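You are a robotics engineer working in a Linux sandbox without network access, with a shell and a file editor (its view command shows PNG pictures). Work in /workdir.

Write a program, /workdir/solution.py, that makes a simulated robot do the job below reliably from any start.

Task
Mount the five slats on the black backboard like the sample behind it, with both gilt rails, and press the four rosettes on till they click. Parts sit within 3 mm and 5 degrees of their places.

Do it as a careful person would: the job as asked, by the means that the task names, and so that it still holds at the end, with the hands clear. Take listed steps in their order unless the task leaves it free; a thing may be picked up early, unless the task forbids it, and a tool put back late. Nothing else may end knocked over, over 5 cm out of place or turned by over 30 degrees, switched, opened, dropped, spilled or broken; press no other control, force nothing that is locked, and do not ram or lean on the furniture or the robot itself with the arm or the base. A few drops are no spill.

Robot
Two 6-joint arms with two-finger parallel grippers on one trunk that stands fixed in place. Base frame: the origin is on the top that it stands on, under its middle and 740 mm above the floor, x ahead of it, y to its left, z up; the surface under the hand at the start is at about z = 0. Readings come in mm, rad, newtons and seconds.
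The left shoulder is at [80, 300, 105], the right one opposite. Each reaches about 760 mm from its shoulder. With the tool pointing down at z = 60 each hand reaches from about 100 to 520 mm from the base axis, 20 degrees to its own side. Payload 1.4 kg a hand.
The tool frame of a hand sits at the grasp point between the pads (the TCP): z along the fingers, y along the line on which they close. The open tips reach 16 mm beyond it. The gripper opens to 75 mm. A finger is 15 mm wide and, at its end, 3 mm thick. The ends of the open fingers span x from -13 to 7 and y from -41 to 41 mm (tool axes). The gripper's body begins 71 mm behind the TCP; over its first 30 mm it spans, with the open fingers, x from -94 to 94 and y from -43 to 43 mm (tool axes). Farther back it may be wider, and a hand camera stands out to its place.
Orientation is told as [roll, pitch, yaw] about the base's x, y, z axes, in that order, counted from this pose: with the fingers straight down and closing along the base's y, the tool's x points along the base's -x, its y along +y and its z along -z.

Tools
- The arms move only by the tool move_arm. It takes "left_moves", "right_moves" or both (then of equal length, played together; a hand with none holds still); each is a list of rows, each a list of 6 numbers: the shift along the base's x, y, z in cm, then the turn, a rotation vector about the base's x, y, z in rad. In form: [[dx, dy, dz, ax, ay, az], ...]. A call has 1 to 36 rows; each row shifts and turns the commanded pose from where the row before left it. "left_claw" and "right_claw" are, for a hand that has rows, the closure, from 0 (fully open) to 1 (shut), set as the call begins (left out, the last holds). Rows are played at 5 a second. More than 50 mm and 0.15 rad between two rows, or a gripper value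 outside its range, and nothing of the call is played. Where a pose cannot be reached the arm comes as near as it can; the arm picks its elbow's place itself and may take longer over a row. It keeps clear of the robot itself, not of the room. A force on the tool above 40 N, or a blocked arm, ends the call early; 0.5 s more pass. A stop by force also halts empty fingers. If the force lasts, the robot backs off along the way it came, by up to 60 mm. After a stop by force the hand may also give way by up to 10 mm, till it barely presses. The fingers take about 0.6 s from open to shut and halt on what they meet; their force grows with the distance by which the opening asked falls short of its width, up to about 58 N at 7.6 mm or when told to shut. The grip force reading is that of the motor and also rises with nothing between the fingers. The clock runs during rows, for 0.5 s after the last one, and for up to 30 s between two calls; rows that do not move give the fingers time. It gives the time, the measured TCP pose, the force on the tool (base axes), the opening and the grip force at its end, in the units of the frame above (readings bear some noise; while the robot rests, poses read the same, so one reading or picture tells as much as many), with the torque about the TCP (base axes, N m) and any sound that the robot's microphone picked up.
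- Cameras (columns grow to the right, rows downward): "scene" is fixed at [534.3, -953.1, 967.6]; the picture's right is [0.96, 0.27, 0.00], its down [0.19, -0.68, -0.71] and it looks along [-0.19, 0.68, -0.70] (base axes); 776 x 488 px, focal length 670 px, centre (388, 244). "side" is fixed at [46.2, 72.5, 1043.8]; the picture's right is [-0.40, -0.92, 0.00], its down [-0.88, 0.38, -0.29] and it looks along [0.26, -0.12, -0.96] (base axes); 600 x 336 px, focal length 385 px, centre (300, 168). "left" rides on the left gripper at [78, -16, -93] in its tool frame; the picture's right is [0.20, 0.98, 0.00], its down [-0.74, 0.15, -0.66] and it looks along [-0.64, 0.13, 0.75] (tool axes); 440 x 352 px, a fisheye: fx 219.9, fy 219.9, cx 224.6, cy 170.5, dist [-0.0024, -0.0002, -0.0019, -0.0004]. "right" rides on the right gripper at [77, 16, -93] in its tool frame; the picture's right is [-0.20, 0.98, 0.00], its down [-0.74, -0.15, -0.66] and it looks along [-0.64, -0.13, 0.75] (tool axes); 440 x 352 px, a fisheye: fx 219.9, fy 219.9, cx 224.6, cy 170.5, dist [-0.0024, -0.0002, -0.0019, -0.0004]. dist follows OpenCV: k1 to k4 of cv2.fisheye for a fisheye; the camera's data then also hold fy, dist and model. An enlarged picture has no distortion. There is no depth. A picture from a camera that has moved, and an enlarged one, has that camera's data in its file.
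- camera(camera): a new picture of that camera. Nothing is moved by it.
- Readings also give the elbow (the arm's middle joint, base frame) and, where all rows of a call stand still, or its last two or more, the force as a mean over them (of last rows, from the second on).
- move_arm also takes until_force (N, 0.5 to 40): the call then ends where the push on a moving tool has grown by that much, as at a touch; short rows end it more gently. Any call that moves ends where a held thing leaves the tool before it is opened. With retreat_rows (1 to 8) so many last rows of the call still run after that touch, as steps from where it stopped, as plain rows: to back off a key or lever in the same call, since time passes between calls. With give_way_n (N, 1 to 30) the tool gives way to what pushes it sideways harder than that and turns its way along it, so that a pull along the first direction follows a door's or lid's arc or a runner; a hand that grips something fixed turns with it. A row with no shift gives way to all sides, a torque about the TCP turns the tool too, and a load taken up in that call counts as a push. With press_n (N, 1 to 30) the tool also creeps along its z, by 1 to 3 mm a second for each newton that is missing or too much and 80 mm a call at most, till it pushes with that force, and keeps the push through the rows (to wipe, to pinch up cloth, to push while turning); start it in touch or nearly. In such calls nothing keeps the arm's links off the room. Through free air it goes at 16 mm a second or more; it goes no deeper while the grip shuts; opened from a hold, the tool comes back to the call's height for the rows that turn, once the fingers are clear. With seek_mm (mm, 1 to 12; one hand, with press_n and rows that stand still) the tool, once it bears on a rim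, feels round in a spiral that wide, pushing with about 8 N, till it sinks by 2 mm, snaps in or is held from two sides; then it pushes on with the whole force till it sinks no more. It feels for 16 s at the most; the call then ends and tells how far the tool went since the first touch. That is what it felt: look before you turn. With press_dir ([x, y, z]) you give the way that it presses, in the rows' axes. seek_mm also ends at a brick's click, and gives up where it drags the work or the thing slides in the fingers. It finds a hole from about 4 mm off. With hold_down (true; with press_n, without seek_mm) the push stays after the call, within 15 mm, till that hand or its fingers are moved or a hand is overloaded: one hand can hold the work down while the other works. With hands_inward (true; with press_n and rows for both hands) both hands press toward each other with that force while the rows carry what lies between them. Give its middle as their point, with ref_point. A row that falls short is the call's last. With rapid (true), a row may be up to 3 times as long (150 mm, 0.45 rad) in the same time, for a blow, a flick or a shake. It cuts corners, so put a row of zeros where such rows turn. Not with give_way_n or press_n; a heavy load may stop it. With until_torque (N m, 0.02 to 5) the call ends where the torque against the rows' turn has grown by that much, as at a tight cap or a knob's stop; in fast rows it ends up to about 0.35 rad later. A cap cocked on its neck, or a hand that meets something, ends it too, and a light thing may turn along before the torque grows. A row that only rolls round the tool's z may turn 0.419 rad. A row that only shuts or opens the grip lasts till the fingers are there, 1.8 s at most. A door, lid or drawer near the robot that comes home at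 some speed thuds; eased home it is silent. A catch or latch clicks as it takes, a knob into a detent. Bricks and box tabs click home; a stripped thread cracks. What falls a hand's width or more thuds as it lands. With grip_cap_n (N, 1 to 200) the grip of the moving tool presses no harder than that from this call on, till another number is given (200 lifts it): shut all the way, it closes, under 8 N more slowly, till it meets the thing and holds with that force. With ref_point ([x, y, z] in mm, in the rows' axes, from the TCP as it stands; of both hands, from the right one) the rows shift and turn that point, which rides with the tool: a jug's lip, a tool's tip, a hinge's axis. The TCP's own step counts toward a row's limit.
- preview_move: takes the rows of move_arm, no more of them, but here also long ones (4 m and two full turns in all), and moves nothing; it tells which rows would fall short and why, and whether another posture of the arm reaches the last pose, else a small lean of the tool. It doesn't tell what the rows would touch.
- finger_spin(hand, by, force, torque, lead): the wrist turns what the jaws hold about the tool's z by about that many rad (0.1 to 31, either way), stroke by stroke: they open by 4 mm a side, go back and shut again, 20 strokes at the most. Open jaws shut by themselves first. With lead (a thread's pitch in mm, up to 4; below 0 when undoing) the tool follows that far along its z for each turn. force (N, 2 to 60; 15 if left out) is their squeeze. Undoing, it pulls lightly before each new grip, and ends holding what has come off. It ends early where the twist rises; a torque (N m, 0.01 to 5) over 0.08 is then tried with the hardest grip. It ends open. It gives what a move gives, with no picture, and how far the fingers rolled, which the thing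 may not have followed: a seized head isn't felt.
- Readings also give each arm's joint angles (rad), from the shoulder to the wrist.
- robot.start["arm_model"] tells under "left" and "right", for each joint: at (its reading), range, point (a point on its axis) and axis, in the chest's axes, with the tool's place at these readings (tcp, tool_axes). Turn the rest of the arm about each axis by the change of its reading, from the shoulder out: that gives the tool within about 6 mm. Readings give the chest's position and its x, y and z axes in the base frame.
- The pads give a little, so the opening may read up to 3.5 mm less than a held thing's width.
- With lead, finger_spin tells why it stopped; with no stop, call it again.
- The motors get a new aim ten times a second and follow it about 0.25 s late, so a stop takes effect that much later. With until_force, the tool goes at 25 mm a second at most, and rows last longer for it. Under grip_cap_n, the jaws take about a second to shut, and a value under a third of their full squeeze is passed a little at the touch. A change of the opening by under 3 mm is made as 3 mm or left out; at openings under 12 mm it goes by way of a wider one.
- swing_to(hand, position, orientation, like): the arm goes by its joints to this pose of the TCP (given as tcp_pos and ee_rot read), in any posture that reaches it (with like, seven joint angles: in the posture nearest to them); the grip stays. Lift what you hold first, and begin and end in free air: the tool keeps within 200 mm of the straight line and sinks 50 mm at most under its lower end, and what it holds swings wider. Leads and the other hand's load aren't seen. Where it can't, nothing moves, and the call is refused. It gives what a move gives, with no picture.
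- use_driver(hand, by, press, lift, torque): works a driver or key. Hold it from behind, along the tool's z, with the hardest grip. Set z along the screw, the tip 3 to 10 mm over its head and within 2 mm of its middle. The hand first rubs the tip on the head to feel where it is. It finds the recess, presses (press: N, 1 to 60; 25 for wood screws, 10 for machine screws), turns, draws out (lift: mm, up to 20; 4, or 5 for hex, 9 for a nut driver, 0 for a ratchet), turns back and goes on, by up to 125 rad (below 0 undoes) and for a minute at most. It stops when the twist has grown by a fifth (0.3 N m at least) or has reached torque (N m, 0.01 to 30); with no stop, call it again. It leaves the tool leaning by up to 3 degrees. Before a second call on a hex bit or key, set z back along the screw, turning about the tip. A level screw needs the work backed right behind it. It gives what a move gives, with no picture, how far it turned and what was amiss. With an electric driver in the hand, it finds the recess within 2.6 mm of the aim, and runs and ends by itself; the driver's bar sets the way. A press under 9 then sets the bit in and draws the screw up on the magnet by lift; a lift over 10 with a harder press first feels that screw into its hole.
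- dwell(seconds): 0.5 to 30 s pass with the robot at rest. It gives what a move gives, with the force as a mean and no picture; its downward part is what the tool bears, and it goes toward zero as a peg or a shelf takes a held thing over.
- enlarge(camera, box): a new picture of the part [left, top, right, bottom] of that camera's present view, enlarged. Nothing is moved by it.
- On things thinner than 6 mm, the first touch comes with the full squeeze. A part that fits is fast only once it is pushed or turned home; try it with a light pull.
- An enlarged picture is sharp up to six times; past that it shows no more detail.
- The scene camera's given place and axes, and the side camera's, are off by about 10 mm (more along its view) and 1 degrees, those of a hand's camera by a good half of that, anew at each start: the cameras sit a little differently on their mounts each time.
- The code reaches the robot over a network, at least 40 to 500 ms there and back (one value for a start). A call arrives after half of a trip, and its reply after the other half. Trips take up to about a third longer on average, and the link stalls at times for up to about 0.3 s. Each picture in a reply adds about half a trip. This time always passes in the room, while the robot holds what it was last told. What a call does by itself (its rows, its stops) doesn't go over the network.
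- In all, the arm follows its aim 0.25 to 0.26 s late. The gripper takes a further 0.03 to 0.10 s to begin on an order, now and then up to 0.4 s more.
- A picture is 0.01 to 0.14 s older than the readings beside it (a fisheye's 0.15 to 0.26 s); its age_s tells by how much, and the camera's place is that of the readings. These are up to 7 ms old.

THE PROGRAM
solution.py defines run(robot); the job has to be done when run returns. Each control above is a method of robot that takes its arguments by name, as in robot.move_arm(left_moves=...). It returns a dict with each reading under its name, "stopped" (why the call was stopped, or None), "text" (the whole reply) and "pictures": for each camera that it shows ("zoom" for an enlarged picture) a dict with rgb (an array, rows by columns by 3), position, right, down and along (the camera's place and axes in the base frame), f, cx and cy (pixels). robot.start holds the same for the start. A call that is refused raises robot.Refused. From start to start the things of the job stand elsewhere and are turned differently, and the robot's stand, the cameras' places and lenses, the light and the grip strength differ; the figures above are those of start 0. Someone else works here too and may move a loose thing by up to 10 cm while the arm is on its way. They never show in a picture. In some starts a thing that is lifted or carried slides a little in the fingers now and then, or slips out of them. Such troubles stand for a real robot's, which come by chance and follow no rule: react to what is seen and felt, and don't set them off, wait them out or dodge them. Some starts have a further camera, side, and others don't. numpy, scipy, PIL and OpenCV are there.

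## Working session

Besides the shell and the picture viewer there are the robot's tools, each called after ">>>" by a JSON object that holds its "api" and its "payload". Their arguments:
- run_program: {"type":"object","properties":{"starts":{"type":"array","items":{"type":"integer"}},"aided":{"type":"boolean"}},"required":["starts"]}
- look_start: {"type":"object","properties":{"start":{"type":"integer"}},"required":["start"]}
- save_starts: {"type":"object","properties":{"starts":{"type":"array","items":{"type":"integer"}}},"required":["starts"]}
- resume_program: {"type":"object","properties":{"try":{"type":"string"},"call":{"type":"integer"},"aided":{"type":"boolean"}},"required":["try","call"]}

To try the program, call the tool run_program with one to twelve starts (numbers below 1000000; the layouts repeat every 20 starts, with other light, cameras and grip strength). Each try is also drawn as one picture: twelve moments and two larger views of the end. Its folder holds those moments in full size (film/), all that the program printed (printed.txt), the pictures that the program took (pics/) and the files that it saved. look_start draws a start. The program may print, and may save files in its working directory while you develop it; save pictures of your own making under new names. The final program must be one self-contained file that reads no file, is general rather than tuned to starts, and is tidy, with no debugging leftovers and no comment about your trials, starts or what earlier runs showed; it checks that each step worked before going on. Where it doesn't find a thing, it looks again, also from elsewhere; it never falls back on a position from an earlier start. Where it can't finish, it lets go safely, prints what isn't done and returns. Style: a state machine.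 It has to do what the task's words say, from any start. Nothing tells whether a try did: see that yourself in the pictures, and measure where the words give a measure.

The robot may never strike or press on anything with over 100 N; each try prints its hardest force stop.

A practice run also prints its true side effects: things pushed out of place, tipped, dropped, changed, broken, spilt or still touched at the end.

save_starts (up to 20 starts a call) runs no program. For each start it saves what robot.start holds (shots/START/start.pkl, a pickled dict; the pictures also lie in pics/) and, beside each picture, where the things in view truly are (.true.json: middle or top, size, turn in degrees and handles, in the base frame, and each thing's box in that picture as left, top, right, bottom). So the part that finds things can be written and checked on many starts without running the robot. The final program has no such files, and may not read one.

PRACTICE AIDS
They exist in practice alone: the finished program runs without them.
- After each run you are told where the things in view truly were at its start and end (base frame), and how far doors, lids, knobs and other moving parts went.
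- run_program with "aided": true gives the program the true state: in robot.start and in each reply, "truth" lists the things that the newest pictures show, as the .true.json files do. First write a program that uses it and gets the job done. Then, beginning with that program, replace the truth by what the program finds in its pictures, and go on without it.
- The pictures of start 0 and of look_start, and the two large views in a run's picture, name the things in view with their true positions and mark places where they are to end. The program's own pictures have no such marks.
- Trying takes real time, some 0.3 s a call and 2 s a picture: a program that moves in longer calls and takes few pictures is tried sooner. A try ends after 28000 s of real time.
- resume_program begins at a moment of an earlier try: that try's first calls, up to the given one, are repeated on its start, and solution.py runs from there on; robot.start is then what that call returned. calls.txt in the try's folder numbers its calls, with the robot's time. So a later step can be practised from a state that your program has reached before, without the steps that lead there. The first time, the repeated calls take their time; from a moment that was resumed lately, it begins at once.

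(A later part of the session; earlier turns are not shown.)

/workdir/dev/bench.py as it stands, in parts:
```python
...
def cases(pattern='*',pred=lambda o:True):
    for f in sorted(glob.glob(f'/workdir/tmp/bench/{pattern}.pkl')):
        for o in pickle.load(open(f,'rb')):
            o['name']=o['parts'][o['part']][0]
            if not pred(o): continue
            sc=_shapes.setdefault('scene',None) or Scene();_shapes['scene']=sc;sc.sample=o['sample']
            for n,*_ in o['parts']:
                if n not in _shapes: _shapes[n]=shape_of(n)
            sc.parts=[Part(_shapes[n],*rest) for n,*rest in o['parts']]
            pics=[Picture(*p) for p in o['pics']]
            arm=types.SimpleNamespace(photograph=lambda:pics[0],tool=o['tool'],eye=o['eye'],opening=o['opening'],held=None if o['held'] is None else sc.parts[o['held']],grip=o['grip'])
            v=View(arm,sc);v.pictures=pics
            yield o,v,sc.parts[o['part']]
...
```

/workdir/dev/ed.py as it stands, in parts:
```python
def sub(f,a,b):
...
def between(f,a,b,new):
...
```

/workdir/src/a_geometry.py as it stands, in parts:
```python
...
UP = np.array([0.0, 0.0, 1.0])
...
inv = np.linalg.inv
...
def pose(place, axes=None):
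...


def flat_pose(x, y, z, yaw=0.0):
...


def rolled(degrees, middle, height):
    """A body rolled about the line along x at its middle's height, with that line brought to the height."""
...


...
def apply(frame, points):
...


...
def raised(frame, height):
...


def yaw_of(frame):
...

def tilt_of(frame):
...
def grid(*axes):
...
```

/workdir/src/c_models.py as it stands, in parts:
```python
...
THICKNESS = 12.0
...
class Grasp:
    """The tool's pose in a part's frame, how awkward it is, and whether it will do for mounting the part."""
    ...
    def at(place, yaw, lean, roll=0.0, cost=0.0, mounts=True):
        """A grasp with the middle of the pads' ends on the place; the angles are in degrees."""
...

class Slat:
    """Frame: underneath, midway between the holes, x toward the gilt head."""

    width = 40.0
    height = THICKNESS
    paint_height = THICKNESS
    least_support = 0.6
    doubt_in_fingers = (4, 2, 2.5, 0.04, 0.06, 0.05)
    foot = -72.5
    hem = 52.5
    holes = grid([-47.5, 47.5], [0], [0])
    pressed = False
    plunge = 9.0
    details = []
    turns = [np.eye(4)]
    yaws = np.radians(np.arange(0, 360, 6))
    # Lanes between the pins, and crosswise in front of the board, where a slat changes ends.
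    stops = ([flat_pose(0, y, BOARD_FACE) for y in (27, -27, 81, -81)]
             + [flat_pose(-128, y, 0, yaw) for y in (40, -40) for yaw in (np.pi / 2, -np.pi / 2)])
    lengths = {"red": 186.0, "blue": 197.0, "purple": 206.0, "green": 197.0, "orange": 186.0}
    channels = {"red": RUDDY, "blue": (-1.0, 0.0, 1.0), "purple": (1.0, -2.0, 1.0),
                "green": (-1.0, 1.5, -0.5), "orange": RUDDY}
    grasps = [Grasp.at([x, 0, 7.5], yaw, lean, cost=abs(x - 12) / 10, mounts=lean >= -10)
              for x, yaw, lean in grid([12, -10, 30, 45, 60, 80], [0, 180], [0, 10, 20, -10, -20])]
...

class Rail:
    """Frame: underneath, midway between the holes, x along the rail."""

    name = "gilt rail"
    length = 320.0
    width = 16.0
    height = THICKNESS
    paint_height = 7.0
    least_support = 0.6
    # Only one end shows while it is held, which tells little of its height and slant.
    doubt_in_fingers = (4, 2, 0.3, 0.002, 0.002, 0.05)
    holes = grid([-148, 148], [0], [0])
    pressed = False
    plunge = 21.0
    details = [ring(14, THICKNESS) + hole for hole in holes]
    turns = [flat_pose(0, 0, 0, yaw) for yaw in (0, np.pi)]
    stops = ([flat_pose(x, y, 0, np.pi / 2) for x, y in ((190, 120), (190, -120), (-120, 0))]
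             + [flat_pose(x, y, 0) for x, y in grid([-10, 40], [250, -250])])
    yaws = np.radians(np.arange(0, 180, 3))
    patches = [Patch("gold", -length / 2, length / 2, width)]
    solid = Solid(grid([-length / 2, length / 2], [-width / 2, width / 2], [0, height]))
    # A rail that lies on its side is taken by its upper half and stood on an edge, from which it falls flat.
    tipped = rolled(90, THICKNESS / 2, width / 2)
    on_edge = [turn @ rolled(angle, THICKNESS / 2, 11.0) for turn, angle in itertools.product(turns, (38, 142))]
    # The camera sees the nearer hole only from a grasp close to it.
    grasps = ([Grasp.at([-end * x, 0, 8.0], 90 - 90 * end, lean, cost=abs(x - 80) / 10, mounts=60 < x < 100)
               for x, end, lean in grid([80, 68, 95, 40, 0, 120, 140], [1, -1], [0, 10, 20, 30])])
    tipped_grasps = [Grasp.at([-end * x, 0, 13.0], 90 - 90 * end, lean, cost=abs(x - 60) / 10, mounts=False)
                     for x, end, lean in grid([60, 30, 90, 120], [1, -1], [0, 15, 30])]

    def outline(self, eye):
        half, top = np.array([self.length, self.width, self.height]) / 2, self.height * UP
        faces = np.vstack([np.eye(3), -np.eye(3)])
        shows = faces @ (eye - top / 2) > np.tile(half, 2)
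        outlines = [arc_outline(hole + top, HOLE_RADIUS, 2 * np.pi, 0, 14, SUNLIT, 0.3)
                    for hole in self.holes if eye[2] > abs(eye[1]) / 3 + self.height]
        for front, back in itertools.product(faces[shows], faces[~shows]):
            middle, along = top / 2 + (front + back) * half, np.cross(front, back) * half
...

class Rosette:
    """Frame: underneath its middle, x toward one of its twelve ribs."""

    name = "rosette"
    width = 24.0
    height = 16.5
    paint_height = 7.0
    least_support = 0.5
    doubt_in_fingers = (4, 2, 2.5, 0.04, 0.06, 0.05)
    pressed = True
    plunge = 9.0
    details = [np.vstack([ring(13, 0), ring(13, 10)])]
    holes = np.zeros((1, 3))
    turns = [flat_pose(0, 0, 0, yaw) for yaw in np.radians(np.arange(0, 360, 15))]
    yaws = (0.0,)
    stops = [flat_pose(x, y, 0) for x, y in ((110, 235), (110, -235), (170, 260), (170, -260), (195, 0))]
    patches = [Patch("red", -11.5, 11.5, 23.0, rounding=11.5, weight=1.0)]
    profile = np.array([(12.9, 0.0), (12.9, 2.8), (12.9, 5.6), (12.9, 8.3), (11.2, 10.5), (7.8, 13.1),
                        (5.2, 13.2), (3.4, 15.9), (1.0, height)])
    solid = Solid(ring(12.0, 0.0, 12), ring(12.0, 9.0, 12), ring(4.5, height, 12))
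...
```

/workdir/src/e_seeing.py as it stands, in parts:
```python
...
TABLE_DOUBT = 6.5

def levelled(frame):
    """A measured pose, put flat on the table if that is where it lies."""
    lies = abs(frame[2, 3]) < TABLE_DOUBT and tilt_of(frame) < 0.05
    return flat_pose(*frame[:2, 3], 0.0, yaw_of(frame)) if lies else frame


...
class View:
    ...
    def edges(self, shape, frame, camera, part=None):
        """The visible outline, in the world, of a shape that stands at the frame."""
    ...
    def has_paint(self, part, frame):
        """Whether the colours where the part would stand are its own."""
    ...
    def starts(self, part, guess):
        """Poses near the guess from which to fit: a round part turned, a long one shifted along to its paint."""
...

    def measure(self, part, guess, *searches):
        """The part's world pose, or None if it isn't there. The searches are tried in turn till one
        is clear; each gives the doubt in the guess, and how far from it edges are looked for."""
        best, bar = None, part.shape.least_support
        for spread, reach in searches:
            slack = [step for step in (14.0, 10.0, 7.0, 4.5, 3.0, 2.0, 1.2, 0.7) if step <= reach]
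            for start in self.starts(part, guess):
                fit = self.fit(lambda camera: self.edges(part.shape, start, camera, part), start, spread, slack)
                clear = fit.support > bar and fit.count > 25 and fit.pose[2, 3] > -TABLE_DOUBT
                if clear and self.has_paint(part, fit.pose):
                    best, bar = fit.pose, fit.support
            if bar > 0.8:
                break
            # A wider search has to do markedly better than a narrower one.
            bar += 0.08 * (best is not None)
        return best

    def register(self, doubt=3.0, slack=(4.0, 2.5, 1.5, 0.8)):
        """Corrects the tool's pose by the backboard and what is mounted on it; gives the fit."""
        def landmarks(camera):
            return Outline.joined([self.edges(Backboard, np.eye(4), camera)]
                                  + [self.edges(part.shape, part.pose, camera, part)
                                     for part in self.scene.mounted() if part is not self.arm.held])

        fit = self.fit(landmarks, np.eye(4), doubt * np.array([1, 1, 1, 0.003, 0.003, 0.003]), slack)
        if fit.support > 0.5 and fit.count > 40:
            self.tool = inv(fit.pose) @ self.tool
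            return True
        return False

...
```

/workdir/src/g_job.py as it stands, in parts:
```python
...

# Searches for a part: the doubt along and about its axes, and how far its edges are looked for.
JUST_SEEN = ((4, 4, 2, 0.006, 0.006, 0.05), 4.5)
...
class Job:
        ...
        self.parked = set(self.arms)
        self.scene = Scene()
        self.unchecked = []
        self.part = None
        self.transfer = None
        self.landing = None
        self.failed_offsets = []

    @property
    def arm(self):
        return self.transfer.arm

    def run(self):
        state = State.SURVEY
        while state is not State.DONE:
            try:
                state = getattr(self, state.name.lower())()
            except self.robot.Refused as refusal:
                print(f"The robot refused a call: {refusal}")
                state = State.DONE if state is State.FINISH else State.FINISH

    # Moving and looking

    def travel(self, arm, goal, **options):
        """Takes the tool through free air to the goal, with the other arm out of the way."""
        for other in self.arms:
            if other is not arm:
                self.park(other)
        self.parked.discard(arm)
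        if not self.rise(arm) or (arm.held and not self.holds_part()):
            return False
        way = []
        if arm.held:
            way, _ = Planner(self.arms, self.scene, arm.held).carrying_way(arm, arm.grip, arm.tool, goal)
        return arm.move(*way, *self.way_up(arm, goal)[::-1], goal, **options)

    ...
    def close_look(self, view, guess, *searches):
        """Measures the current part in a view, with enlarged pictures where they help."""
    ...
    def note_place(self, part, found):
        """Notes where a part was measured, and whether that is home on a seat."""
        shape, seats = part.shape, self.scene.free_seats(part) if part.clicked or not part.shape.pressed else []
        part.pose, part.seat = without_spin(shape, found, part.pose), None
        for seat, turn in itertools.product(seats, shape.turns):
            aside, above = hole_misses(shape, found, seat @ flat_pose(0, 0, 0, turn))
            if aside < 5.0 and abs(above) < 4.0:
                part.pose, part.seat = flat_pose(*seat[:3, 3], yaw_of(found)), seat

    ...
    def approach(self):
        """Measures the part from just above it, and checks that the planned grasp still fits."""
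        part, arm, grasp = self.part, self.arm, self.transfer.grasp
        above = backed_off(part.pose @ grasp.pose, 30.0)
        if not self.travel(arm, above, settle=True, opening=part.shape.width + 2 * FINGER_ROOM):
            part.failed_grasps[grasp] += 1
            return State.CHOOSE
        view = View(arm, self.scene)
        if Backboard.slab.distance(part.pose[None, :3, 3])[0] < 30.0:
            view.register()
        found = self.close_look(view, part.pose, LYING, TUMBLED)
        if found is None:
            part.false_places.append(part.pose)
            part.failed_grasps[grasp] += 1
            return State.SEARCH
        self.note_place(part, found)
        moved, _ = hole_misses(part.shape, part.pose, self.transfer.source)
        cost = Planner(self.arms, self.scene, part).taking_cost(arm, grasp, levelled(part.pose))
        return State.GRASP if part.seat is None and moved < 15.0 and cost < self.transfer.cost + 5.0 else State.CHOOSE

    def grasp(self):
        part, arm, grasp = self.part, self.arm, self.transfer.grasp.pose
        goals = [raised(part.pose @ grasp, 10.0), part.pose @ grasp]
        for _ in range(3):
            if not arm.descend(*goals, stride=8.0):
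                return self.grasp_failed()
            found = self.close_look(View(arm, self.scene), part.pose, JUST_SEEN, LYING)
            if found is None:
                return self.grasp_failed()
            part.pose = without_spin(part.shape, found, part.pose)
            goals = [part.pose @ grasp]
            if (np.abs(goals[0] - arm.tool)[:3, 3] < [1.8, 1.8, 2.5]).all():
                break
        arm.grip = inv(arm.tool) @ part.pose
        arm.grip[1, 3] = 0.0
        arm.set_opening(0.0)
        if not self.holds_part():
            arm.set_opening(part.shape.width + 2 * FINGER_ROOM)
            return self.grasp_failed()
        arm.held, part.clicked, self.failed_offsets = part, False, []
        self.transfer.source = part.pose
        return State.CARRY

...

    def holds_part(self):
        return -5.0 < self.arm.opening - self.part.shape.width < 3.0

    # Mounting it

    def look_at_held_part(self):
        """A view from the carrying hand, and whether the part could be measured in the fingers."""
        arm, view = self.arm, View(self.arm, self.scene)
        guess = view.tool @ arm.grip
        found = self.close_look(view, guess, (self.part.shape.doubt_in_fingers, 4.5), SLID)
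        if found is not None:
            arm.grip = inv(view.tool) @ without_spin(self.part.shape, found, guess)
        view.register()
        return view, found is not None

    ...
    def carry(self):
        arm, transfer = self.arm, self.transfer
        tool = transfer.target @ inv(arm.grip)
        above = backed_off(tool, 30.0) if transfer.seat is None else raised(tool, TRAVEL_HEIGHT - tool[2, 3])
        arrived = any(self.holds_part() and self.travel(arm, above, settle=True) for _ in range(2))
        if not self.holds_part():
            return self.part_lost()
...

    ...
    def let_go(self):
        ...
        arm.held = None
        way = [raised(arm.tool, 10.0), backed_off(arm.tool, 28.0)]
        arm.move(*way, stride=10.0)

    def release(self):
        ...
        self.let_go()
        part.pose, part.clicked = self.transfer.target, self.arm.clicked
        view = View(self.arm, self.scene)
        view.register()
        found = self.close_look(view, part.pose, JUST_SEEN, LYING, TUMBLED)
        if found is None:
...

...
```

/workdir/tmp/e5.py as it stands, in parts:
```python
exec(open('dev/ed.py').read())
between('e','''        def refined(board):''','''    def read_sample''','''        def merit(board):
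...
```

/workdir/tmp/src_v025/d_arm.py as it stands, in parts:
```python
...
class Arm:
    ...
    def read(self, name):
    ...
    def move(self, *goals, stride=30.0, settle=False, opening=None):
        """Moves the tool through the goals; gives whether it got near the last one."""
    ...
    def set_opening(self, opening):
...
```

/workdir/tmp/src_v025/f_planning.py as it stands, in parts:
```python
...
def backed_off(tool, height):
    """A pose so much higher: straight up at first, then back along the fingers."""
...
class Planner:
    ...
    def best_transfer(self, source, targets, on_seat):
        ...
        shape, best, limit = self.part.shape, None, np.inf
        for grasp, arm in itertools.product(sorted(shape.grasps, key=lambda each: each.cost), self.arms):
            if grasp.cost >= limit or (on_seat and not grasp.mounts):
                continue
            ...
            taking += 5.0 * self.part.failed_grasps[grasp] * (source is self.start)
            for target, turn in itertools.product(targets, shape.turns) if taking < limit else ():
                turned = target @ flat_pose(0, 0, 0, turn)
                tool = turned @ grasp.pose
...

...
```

```bash
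cd /workdir && python - <<'E'
exec(open('dev/ed.py').read())
sub('c','''class Slat:
    """Frame: underneath, midway between the holes, x toward the gilt head."""

    width = 40.0
    height = THICKNESS
    paint_height = THICKNESS
    least_support = 0.6
    doubt_in_fingers = (4, 2, 2.5, 0.04, 0.06, 0.05)
    foot = -72.5
    hem = 52.5
    holes = grid([-47.5, 47.5], [0], [0])
    pressed = False
    plunge = 9.0
    details = []
    turns = [np.eye(4)]
''','''class Shape:
    """What the kinds of parts have in common."""

    height = THICKNESS
    paint_height = 7.0
    least_support = 0.6
    doubt_in_fingers = (4, 2, 2.5, 0.04, 0.06, 0.05)
    # How far it sinks onto its pins, and whether it has to be pressed on.
    plunge = 9.0
    pressed = False
    # The spots that deserve an enlarged picture, and the turns after which it looks the same.
    details = []
    turns = [np.eye(4)]
    grasps = []

    def handling(self, frame):
        """The grasps for the part where it lies, and the ways in which it may be put on a target."""
        return self.grasps, self.turns

    def other_ways_up(self, frame):
        """The poses that the part would have if it had tipped over where it lies."""
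        return []

    def mounts_from(self, frame):
        return True


class Slat(Shape):
    """Frame: underneath, midway between the holes, x toward the gilt head."""

    width = 40.0
    paint_height = THICKNESS
    foot = -72.5
    hem = 52.5
    holes = grid([-47.5, 47.5], [0], [0])
''')
sub('c','class Rail:','class Rail(Shape):')
sub('c','''    width = 16.0
    height = THICKNESS
    paint_height = 7.0
    least_support = 0.6
''','''    width = 16.0
''')
sub('c','''    holes = grid([-148, 148], [0], [0])
    pressed = False
''','''    holes = grid([-148, 148], [0], [0])
''')
sub('c','''[-width / 2, width / 2], [0, height]))
    # A rail that lies on its side is taken by its upper half and stood on an edge, from which it falls flat.
    tipped = rolled(90, THICKNESS / 2, width / 2)
    on_edge = [turn @ rolled(angle, THICKNESS / 2, 11.0) for turn, angle in itertools.product(turns, (38, 142))]
    # The camera sees the nearer hole only from a grasp close to it.
    grasps = ([Grasp.at([-end * x, 0, 8.0], 90 - 90 * end, lean, cost=abs(x - 80) / 10, mounts=60 < x < 100)
               for x, end, lean in grid([80, 68, 95, 40, 0, 120, 140], [1, -1], [0, 10, 20, 30])])
    tipped_grasps = [Grasp.at([-end * x, 0, 13.0], 90 - 90 * end, lean, cost=abs(x - 60) / 10, mounts=False)
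                     for x, end, lean in grid([60, 30, 90, 120], [1, -1], [0, 15, 30])]
''','''[-width / 2, width / 2], [0, THICKNESS]))
    # The camera sees the nearer hole only from a grasp close to it.
    grasps = [Grasp.at([-end * x, 0, 8.0], 90 - 90 * end, lean, cost=abs(x - 80) / 10, mounts=60 < x < 100)
              for x, end, lean in grid([80, 68, 95, 40, 0, 120, 140], [1, -1], [0, 10, 20, 30])]
    # A rail that lies on its side is taken by its upper half and stood on an edge, from which it falls flat.
    on_side = rolled(90, THICKNESS / 2, width / 2)
    on_edge = [turn @ rolled(angle, THICKNESS / 2, 11.0) for turn, angle in itertools.product(turns, (38, 142))]

    def __init__(self):
        grasps = [Grasp.at([-end * x, 0, 13.0], 90 - 90 * end, lean, cost=abs(x - 60) / 10)
                  for x, end, lean in grid([60, 30, 90, 120], [1, -1], [0, 15, 30])]
        self.side_grasps = [replace(grasp, pose=inv(self.on_side) @ grasp.pose) for grasp in grasps]

    def handling(self, frame):
        return (self.side_grasps, self.on_edge) if tilt_of(frame) > 1.0 else (self.grasps, self.turns)

    def other_ways_up(self, frame):
        return [frame @ (inv(self.on_side) if tilt_of(frame) > 1.0 else self.on_side)]

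    def mounts_from(self, frame):
        """Its slant in the fingers is known well enough only if it was taken from the flat table."""
        return frame[2, 3] == 0.0
''')
sub('c','class Rosette:','class Rosette(Shape):')
sub('c','''    height = 16.5
    paint_height = 7.0
    least_support = 0.5
    doubt_in_fingers = (4, 2, 2.5, 0.04, 0.06, 0.05)
    pressed = True
    plunge = 9.0
''','''    height = 16.5
    least_support = 0.5
    pressed = True
''')
# seeing
sub('e','''def levelled(frame):
    """A measured pose, put flat on the table if that is where it lies."""
    lies = abs(frame[2, 3]) < TABLE_DOUBT and tilt_of(frame) < 0.05
    return flat_pose(*frame[:2, 3], 0.0, yaw_of(frame)) if lies else frame
''','''def on_table(frame):
    return flat_pose(*frame[:2, 3], 0.0, yaw_of(frame))


def levelled(frame):
    """A measured pose, put flat on the table if that is where it lies."""
    return on_table(frame) if abs(frame[2, 3]) < TABLE_DOUBT and tilt_of(frame) < 0.05 else frame


@dataclass
class Search:
    """How a part is looked for: the doubt along and about its axes, how far from the guess
    its edges may lie, and whether it is supposed to have tipped over."""

    doubt: tuple
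    reach: float
    tipped: bool = False
''')
between('e','    def measure(self, part, guess','    def register(','''    def measure(self, part, guess, *searches):
        """The part's world pose, or None if it isn't there. The searches are tried in turn till one is clear."""
        best, bar = None, part.shape.least_support
        for search in searches:
            slack = [step for step in (14.0, 10.0, 7.0, 4.5, 3.0, 2.0, 1.2, 0.7) if step <= search.reach]
            guesses = part.shape.other_ways_up(guess) if search.tipped else [guess]
            for start in (start for each in guesses for start in self.starts(part, each)):
                fit = self.fit(lambda camera: self.edges(part.shape, start, camera, part), start, search.doubt, slack)
                # A later search has to do markedly better than the first.
                needed = bar + 0.08 * (best is not None and search is not found_by)
                clear = fit.support > needed and fit.count > 25 and fit.pose[2, 3] > -TABLE_DOUBT
                if clear and self.has_paint(part, fit.pose):
                    best, bar, found_by = fit.pose, fit.support, search
            if bar > 0.8:
                break
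        return best

''')
sub('e','''        best, bar = None, part.shape.least_support
''','''        best, bar, found_by = None, part.shape.least_support, None
''')
sub('e','''                # A later search has to do markedly better than the first.
                needed = bar + 0.08 * (best is not None and search is not found_by)''','''                # A later search has to do markedly better than an earlier one.
                needed = bar + 0.08 * (found_by not in (None, search))''')
# planning
sub('f','''        for grasp, arm in itertools.product(sorted(shape.grasps, key=lambda each: each.cost), self.arms):
            if grasp.cost >= limit or (on_seat and not grasp.mounts):''','''        grasps, turns = shape.handling(source)
        for grasp, arm in itertools.product(sorted(grasps, key=lambda each: each.cost), self.arms):
            if grasp.cost >= limit or (on_seat and not (grasp.mounts and shape.mounts_from(source))):''')
sub('f','''itertools.product(targets, shape.turns) if taking < limit else ():
                turned = target @ flat_pose(0, 0, 0, turn)''','''itertools.product(targets, turns) if taking < limit else ():
                turned = target @ turn''')
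# job
between('g','# Searches for a part:','HOVER = ','''JUST_SEEN = Search((4, 4, 2, 0.006, 0.006, 0.05), 4.5)
LYING = Search((15, 15, 2, 0.006, 0.006, 0.2), 10.0)
TUMBLED = Search((15, 15, 10, 0.2, 0.1, 0.2), 14.0)
TIPPED = Search((15, 10, 15, 0.1, 0.1, 0.1), 10.0, tipped=True)
SLID = Search((12, 6, 8, 0.12, 0.2, 0.15), 14.0)

''')
sub('g','seat @ flat_pose(0, 0, 0, turn))','seat @ turn)')
sub('g','found = self.close_look(view, part.pose, LYING, TUMBLED)','found = self.close_look(view, part.pose, LYING, TUMBLED, TIPPED)')
sub('g','(self.part.shape.doubt_in_fingers, 4.5), SLID)','Search(self.part.shape.doubt_in_fingers, 4.5), SLID)')
sub('g','''        arm.grip[1, 3] = 0.0
        arm.set_opening(0.0)
        if not self.holds_part():
''','''        arm.grip[1, 3] -= apply(arm.grip, UP * part.shape.height / 2)[1]
        arm.set_opening(0.0)
        if not -6.5 < arm.opening - part.shape.width < 3.0:
''')
sub('g','''    def holds_part(self):
        return -5.0 < self.arm.opening - self.part.shape.width < 3.0

''','')
s=open('src/g_job.py').read()
s=s.replace('(arm.held and not self.holds_part())','(arm.held and arm.empty)').replace('if not self.holds_part():','if arm.empty:').replace('any(self.holds_part() and self.travel','any(not arm.empty and self.travel')
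open('src/g_job.py','w').write(s)
sub('d','''    @property
    def tool(self):
        return self.tool_at''','''    @property
    def empty(self):
        """Whether the fingers have shut on nothing."""
        return self.opening < 4.0

    @property
    def tool(self):
        return self.tool_at''')
sub('g','''        way = [raised(arm.tool, 10.0), backed_off(arm.tool, 28.0)]
        arm.move(*way, stride=10.0)''','''        arm.move(backed_off(arm.tool, 28.0), stride=8.0)''')
sub('g','''        part.pose, part.clicked = self.transfer.target, self.arm.clicked
''','''        target, part.clicked = self.transfer.target, self.arm.clicked
        part.pose = target if target is self.transfer.source or tilt_of(target) < 0.1 else on_table(target)
''')
sub('g','found = self.close_look(view, part.pose, JUST_SEEN, LYING, TUMBLED)','found = self.close_look(view, part.pose, JUST_SEEN, LYING, TUMBLED)')
E
grep -n "holds_part" src/*.py
sed -i "s/^            v=View(arm,sc);v.pictures=pics/            o['searches']=[s if isinstance(s,Search) else Search(*s) for s in o['searches']]+[TIPPED]*(o['state']=='approach' and not isinstance(o['searches'][0],Search))\n            v=View(arm,sc);v.pictures=pics/" dev/bench.py
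export OMP_NUM_THREADS=1 OPENBLAS_NUM_THREADS=1; (python tmp/b1.py '02[45]*' > tmp/x1.txt 2>&1 & python tmp/b1.py '026*' > tmp/x2.txt 2>&1; wait); cat tmp/x1.txt; echo; grep -v -E "align|lower" tmp/x2.txt
```

```text
024_402 203 align [-49.4  -0.3  67. ] [-0.   0.2 -0.  -0.  -0.   0.4] [61, 66]
024_402 207 align [-47.5  -0.4  57.6] [ 0.1  0.1  0.   0.  -0.   0. ] [70, 69]
024_402 241 align [47.2  1.5 56.5] [ 0.  -0.5  0.   0.  -0.   0.2] [68, 68]
024_402 245 align [47.4  0.3 58.1] [-0.1 -0.1  0.   0.   0.   0. ] [65, 63]
024_402 254 release [47.5  0.  32. ] [-0.7 -1.6 -0.4  0.   0.1  0.1] [69, 70, 69]
024_530 210 approach [-47.6  35.9  32.5] [-35.9   0.1  -0.1   0.    0.    0.1] [39, 82]
024_561 216 lower [46.8  0.1 32.1] [ 0.  -0.1 -0.  -0.  -0.  -0. ] [69, 67]
025_625 268 inspect [-47.5   0.   32. ] None [0]
025_646 239 lower [47.4  0.  33.9] [ 0.  0. -0. -0. -0. -0.] [69, 71]
025_709 254 release [47.5  0.  32. ] [ 0.6 -1.   0.  -0.  -0.2 -0.2] [66, 65, 69]
025_772 202 align [-47.5   1.5  56.5] [ 0.2 -1.  -3.6 -2.2 -2.   0.4] [75, 83]
025_772 206 align [-46.2   0.4  58.2] [ 0.4 -0.2 -4.3 -1.9 -2.9 -0. ] [62, 80]
025_772 234 approach [ 191.1 -133.7    0. ] [-23.9   0.6  -0.5  -0.    0.    0.8] [72, 89]
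025_772 274 inspect [-47.5   0.   32. ] [ 5.1 -0.2 -0.4 -0.   0.1  0. ] [79, 84]
approach 28 [82.  85.7 93. ]
grasp 32 [84.  89.  95.5]
align 86 [65.  75.  81.5]
lower 26 [69.  72.  78.5]
release 26 [69. 73. 80.]
inspect 27 [ 0.  76.8 84. ]

026_820 181 approach [155.8 174.2   0. ] [12.5 18.1 22.7 96.5 -2.1 -3.8] [55, 55, 71, 74, 80, 92]
026_820 186 approach [143.  170.4   8.5] [10.6  9.6 24.  97.5  2.2 -0.6] [73, 73, 76, 80, 95, 95]
026_820 190 grasp [142.6 169.3   8.9] [ 7.6 -0.1 -0.1 -0.   0.   0.1] [58, 60, 59, 63]
026_820 194 grasp [142.4 184.5   8.1] [ 8.9  0.  -0.5 -0.   0.1 -0.1] [60, 65, 58, 65]
026_820 241 release [142.2 184.4   7.6] [ 0.1 -3.2  0.8  0.   0.   0.9] [75, 75, 79]
026_820 246 approach [145.5 184.5   8.2] [18.6  0.1 -0.4 -0.   0.  -0.3] [71, 84]
026_820 251 approach [144.7 203.3   7. ] [-0.7  1.8  9.7 -4.3  3.  -0.7] [77, 95]
026_820 301 approach [ 149.9 -220.2    0. ] [ 2.9  8.9 10.4  0.6 -4.   2.1] [71, 93]
026_839 264 approach [  26.5 -473.4    0. ] [45.7 -0.7 37.4 13.9  1.7  0.3] [20, 50, 36, 66, 20, 67]
026_839 277 approach [ 100.5 -183.3    0. ] [-0.8  5.5 19.2 96.3 -5.2  0.9] [58, 75, 99]
026_839 281 grasp [ 104.2 -183.6   -0.8] [-0.6 -0.3  4.7  0.1  0.3 -0.1] [65, 65]
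026_839 302 release [ 103.6 -184.7    3.8] [ 7.1 -2.9  2.8 -3.8 -1.1 -0.6] [64, 62, 65, 62, 68, 73]
026_839 339 release [ 103.3 -189.7    2.7] [ 1.4 -2.4 -3.9  3.3 -1.8 -0.6] [68, 71, 79]
026_839 344 approach [ 105.9 -190.4    1.8] [ 3.4  7.7 18.6 98.3 -1.2  0.1] [69, 69, 68, 68, 99, 98]
026_839 348 grasp [ 108.4 -186.5    0.9] [-0.4 -0.4  2.   0.1  0.1  0.1] [69, 69]
026_839 352 grasp [ 108.2 -187.4    2.9] [-0.1  0.5  0.1  0.  -0.  -0.1] [71, 71]
026_839 356 grasp [ 107.5 -187.6    3. ] [ 1.4  0.5 -0.1  0.  -0.1  0.2] [70, 70]
026_839 411 grasp [ 192.  -140.4    3.3] [ 0.   0.1  4.3  0.1  0.1 -0.7] [65, 66]
026_839 415 grasp [ 192.  -140.3    7.6] [-0.   0.6  1.8  0.  -0.  -0. ] [70, 71]
026_839 432 release [-120.    0.    0.] None [34, 35, 35, 50, 58, 78]
026_839 441 approach [-122.   -88.8    0. ] [-14.9   8.4  10.2  92.2   2.2  -0.1] [39, 65, 51, 72, 94, 98]
026_839 452 approach [-122.3 -121.9    0. ] [-2.6  6.8  9.1 90.9  0.7  0.3] [41, 56, 95]
026_839 457 approach [-122.2 -155.4   -0.6] [12.2  7.7  5.  92.   0.9 -0.1] [31, 31, 50, 64, 84, 85]
026_839 468 approach [-121.2  -83.4    0. ] [-8.1  8.9 10.7 92.1  2.2  0. ] [42, 45, 49, 45, 89, 89]
026_839 515 approach [  26.5 -473.2    0. ] None [23, 26, 27, 38, 33, 34]
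026_839 553 approach [-121.2  -83.5    0. ] [-25.8   7.1   2.5  93.3  -0.    0.5] [42, 46, 62, 69, 97, 99]
026_839 558 approach [-123.7 -121.5   -3.2] [ 9.1  4.6  4.1 93.3  1.2 -0.1] [52, 51, 62, 70, 99, 88]
026_856 199 approach [ 162.1 -177.4    0. ] [-14.2  12.9  24.5  97.8  -0.4   1.6] [67, 73, 65, 71, 97, 97]
026_856 204 approach [ 155.2 -190.8    2.7] [-18.7   0.3   0.2  -0.   -0.   -0. ] [73, 95]
026_856 237 release [-47.5   0.   32. ] [ 0.9  1.3 12.2 -0.9 -3.2  0.4] [65, 64, 78]
026_856 242 approach [-46.2  33.   32.4] [-1.4  8.1 20.7 96.   4.7 -0.8] [53, 56, 71]
026_856 264 approach [188.1 196.8   0. ] [-18.7   5.7  10.5  89.9   0.9   0.6] [59, 65, 61, 79, 69, 89]
026_856 273 grasp [187.4 178.5   0.2] [-0.2  0.1  0.3 -0.  -0.  -0.1] [60, 61]
026_856 285 grasp [186.2 177.9   0.5] [-0.3 -0.6  0.8 -0.  -0.1  0. ] [68, 62]
026_856 325 approach [-46.4  60.9  32.9] [-8.7  7.4 18.4 95.   3.2 -0.8] [55, 61, 72]
026_856 329 approach [-46.8  87.6  34.5] [-6.3  7.9 17.4 94.5  0.9 -0.3] [68, 70, 71, 72, 87]
026_856 333 grasp [-46.8  74.1  32.8] [-7.3 -0.2 -0.8 -0.  -0.1 -0.4] [68, 69, 68, 69]
026_856 341 grasp [-46.2  52.5  31.4] [-12.   -0.9  -0.8  -0.   -0.1  -0. ] [64, 65, 66, 66]
026_856 361 release [-45.6  38.8  30.8] [-0.1 -3.9  0.5  0.  -0.  -1.1] [66, 63, 69]
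026_856 366 approach [-41.7  38.7  31.3] [-14.4   2.4   3.6   5.1  -4.6   1.3] [53, 53, 57, 62, 69, 70]
026_856 370 grasp [-44.2  28.9  34.7] [-2.1  1.1  0.7  0.   0.   0.1] [57, 57, 66, 60]
026_856 374 grasp [-45.2  22.6  34.5] [-2.9  1.   0.5  0.   0.  -0.1] [60, 57, 58, 57]
026_856 378 grasp [-46.3  18.6  35.2] [-1.7 -0.5  0.2  0.  -0.  -0.2] [64, 61, 63, 61]
026_856 414 grasp [-44.6  21.9  30.6] [-0.2 -1.1 -3.6 -0.1  0.3 -0. ] [76, 76]
026_856 455 approach [  38.7 -473.2    0. ] None [9, 55, 40, 53, 13, 28]
026_856 493 approach [144.2 188.4   0. ] [-12.1   5.4  17.9  93.9   5.5  -0.1] [52, 54, 75, 76, 74, 97]
026_856 512 approach [147.5 176.   -2.8] [-0.9  8.8 24.3 98.1  2.7 -0.9] [70, 76, 97]
026_856 523 grasp [148.6 171.8   2.5] [ 0.4  3.1  2.7  0.1 -0.2  0. ] [80]
026_856 557 approach [146.6 170.6   3.8] [ 2.2  9.5 17.2 94.2 -0.1 -0. ] [74, 74, 74, 74, 95, 95]
026_856 564 approach [145.2 173.3  -0.5] [ 2.5  7.7 23.8 92.2 -0.7  0.1] [78, 80, 98, 98]
026_856 568 grasp [146.1 173.    4.1] [ 0.6  2.4  4.3  0.1 -0.3 -0.4] [77, 77]
026_856 596 release [144.1 175.   10.3] [-0.6 -2.6 -4.  -0.1  0.3  0.5] [77, 72, 78, 78, 78, 78]
026_856 605 grasp [146.3 175.5   2.5] [ 1.6  1.2  7.3  0.1 -0.4  0.3] [79, 79]
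approach 46 [38.  71.5 93.5]
grasp 43 [60. 65. 77.]
release 13 [69. 73. 79.]
inspect 2 [83.  83.4 85. ]
```

```bash
cd /workdir; ls; wc -l src/*.py; cat dev/build.sh; ls tmp/src_v025
```

```text
__pycache__
dev
pics
runs
shots
solution.py
src
start0
tmp
  138 src/a_geometry.py
  195 src/b_picture.py
  316 src/c_models.py
  253 src/d_arm.py
  324 src/e_seeing.py
  159 src/f_planning.py
  417 src/g_job.py
 1802 total
#!/bin/bash
# usage: build.sh [final | 'extra python']
cd /workdir
if [ "$1" = final ]; then cat src/[a-g]_*.py > solution.py; else cat src/[a-g]_*.py dev/hooks.py > solution.py; printf '%s\n' "$1" >> solution.py; fi
python -m py_compile solution.py && wc -l solution.py
a_geometry.py
b_picture.py
c_models.py
d_arm.py
e_seeing.py
f_planning.py
g_job.py
```

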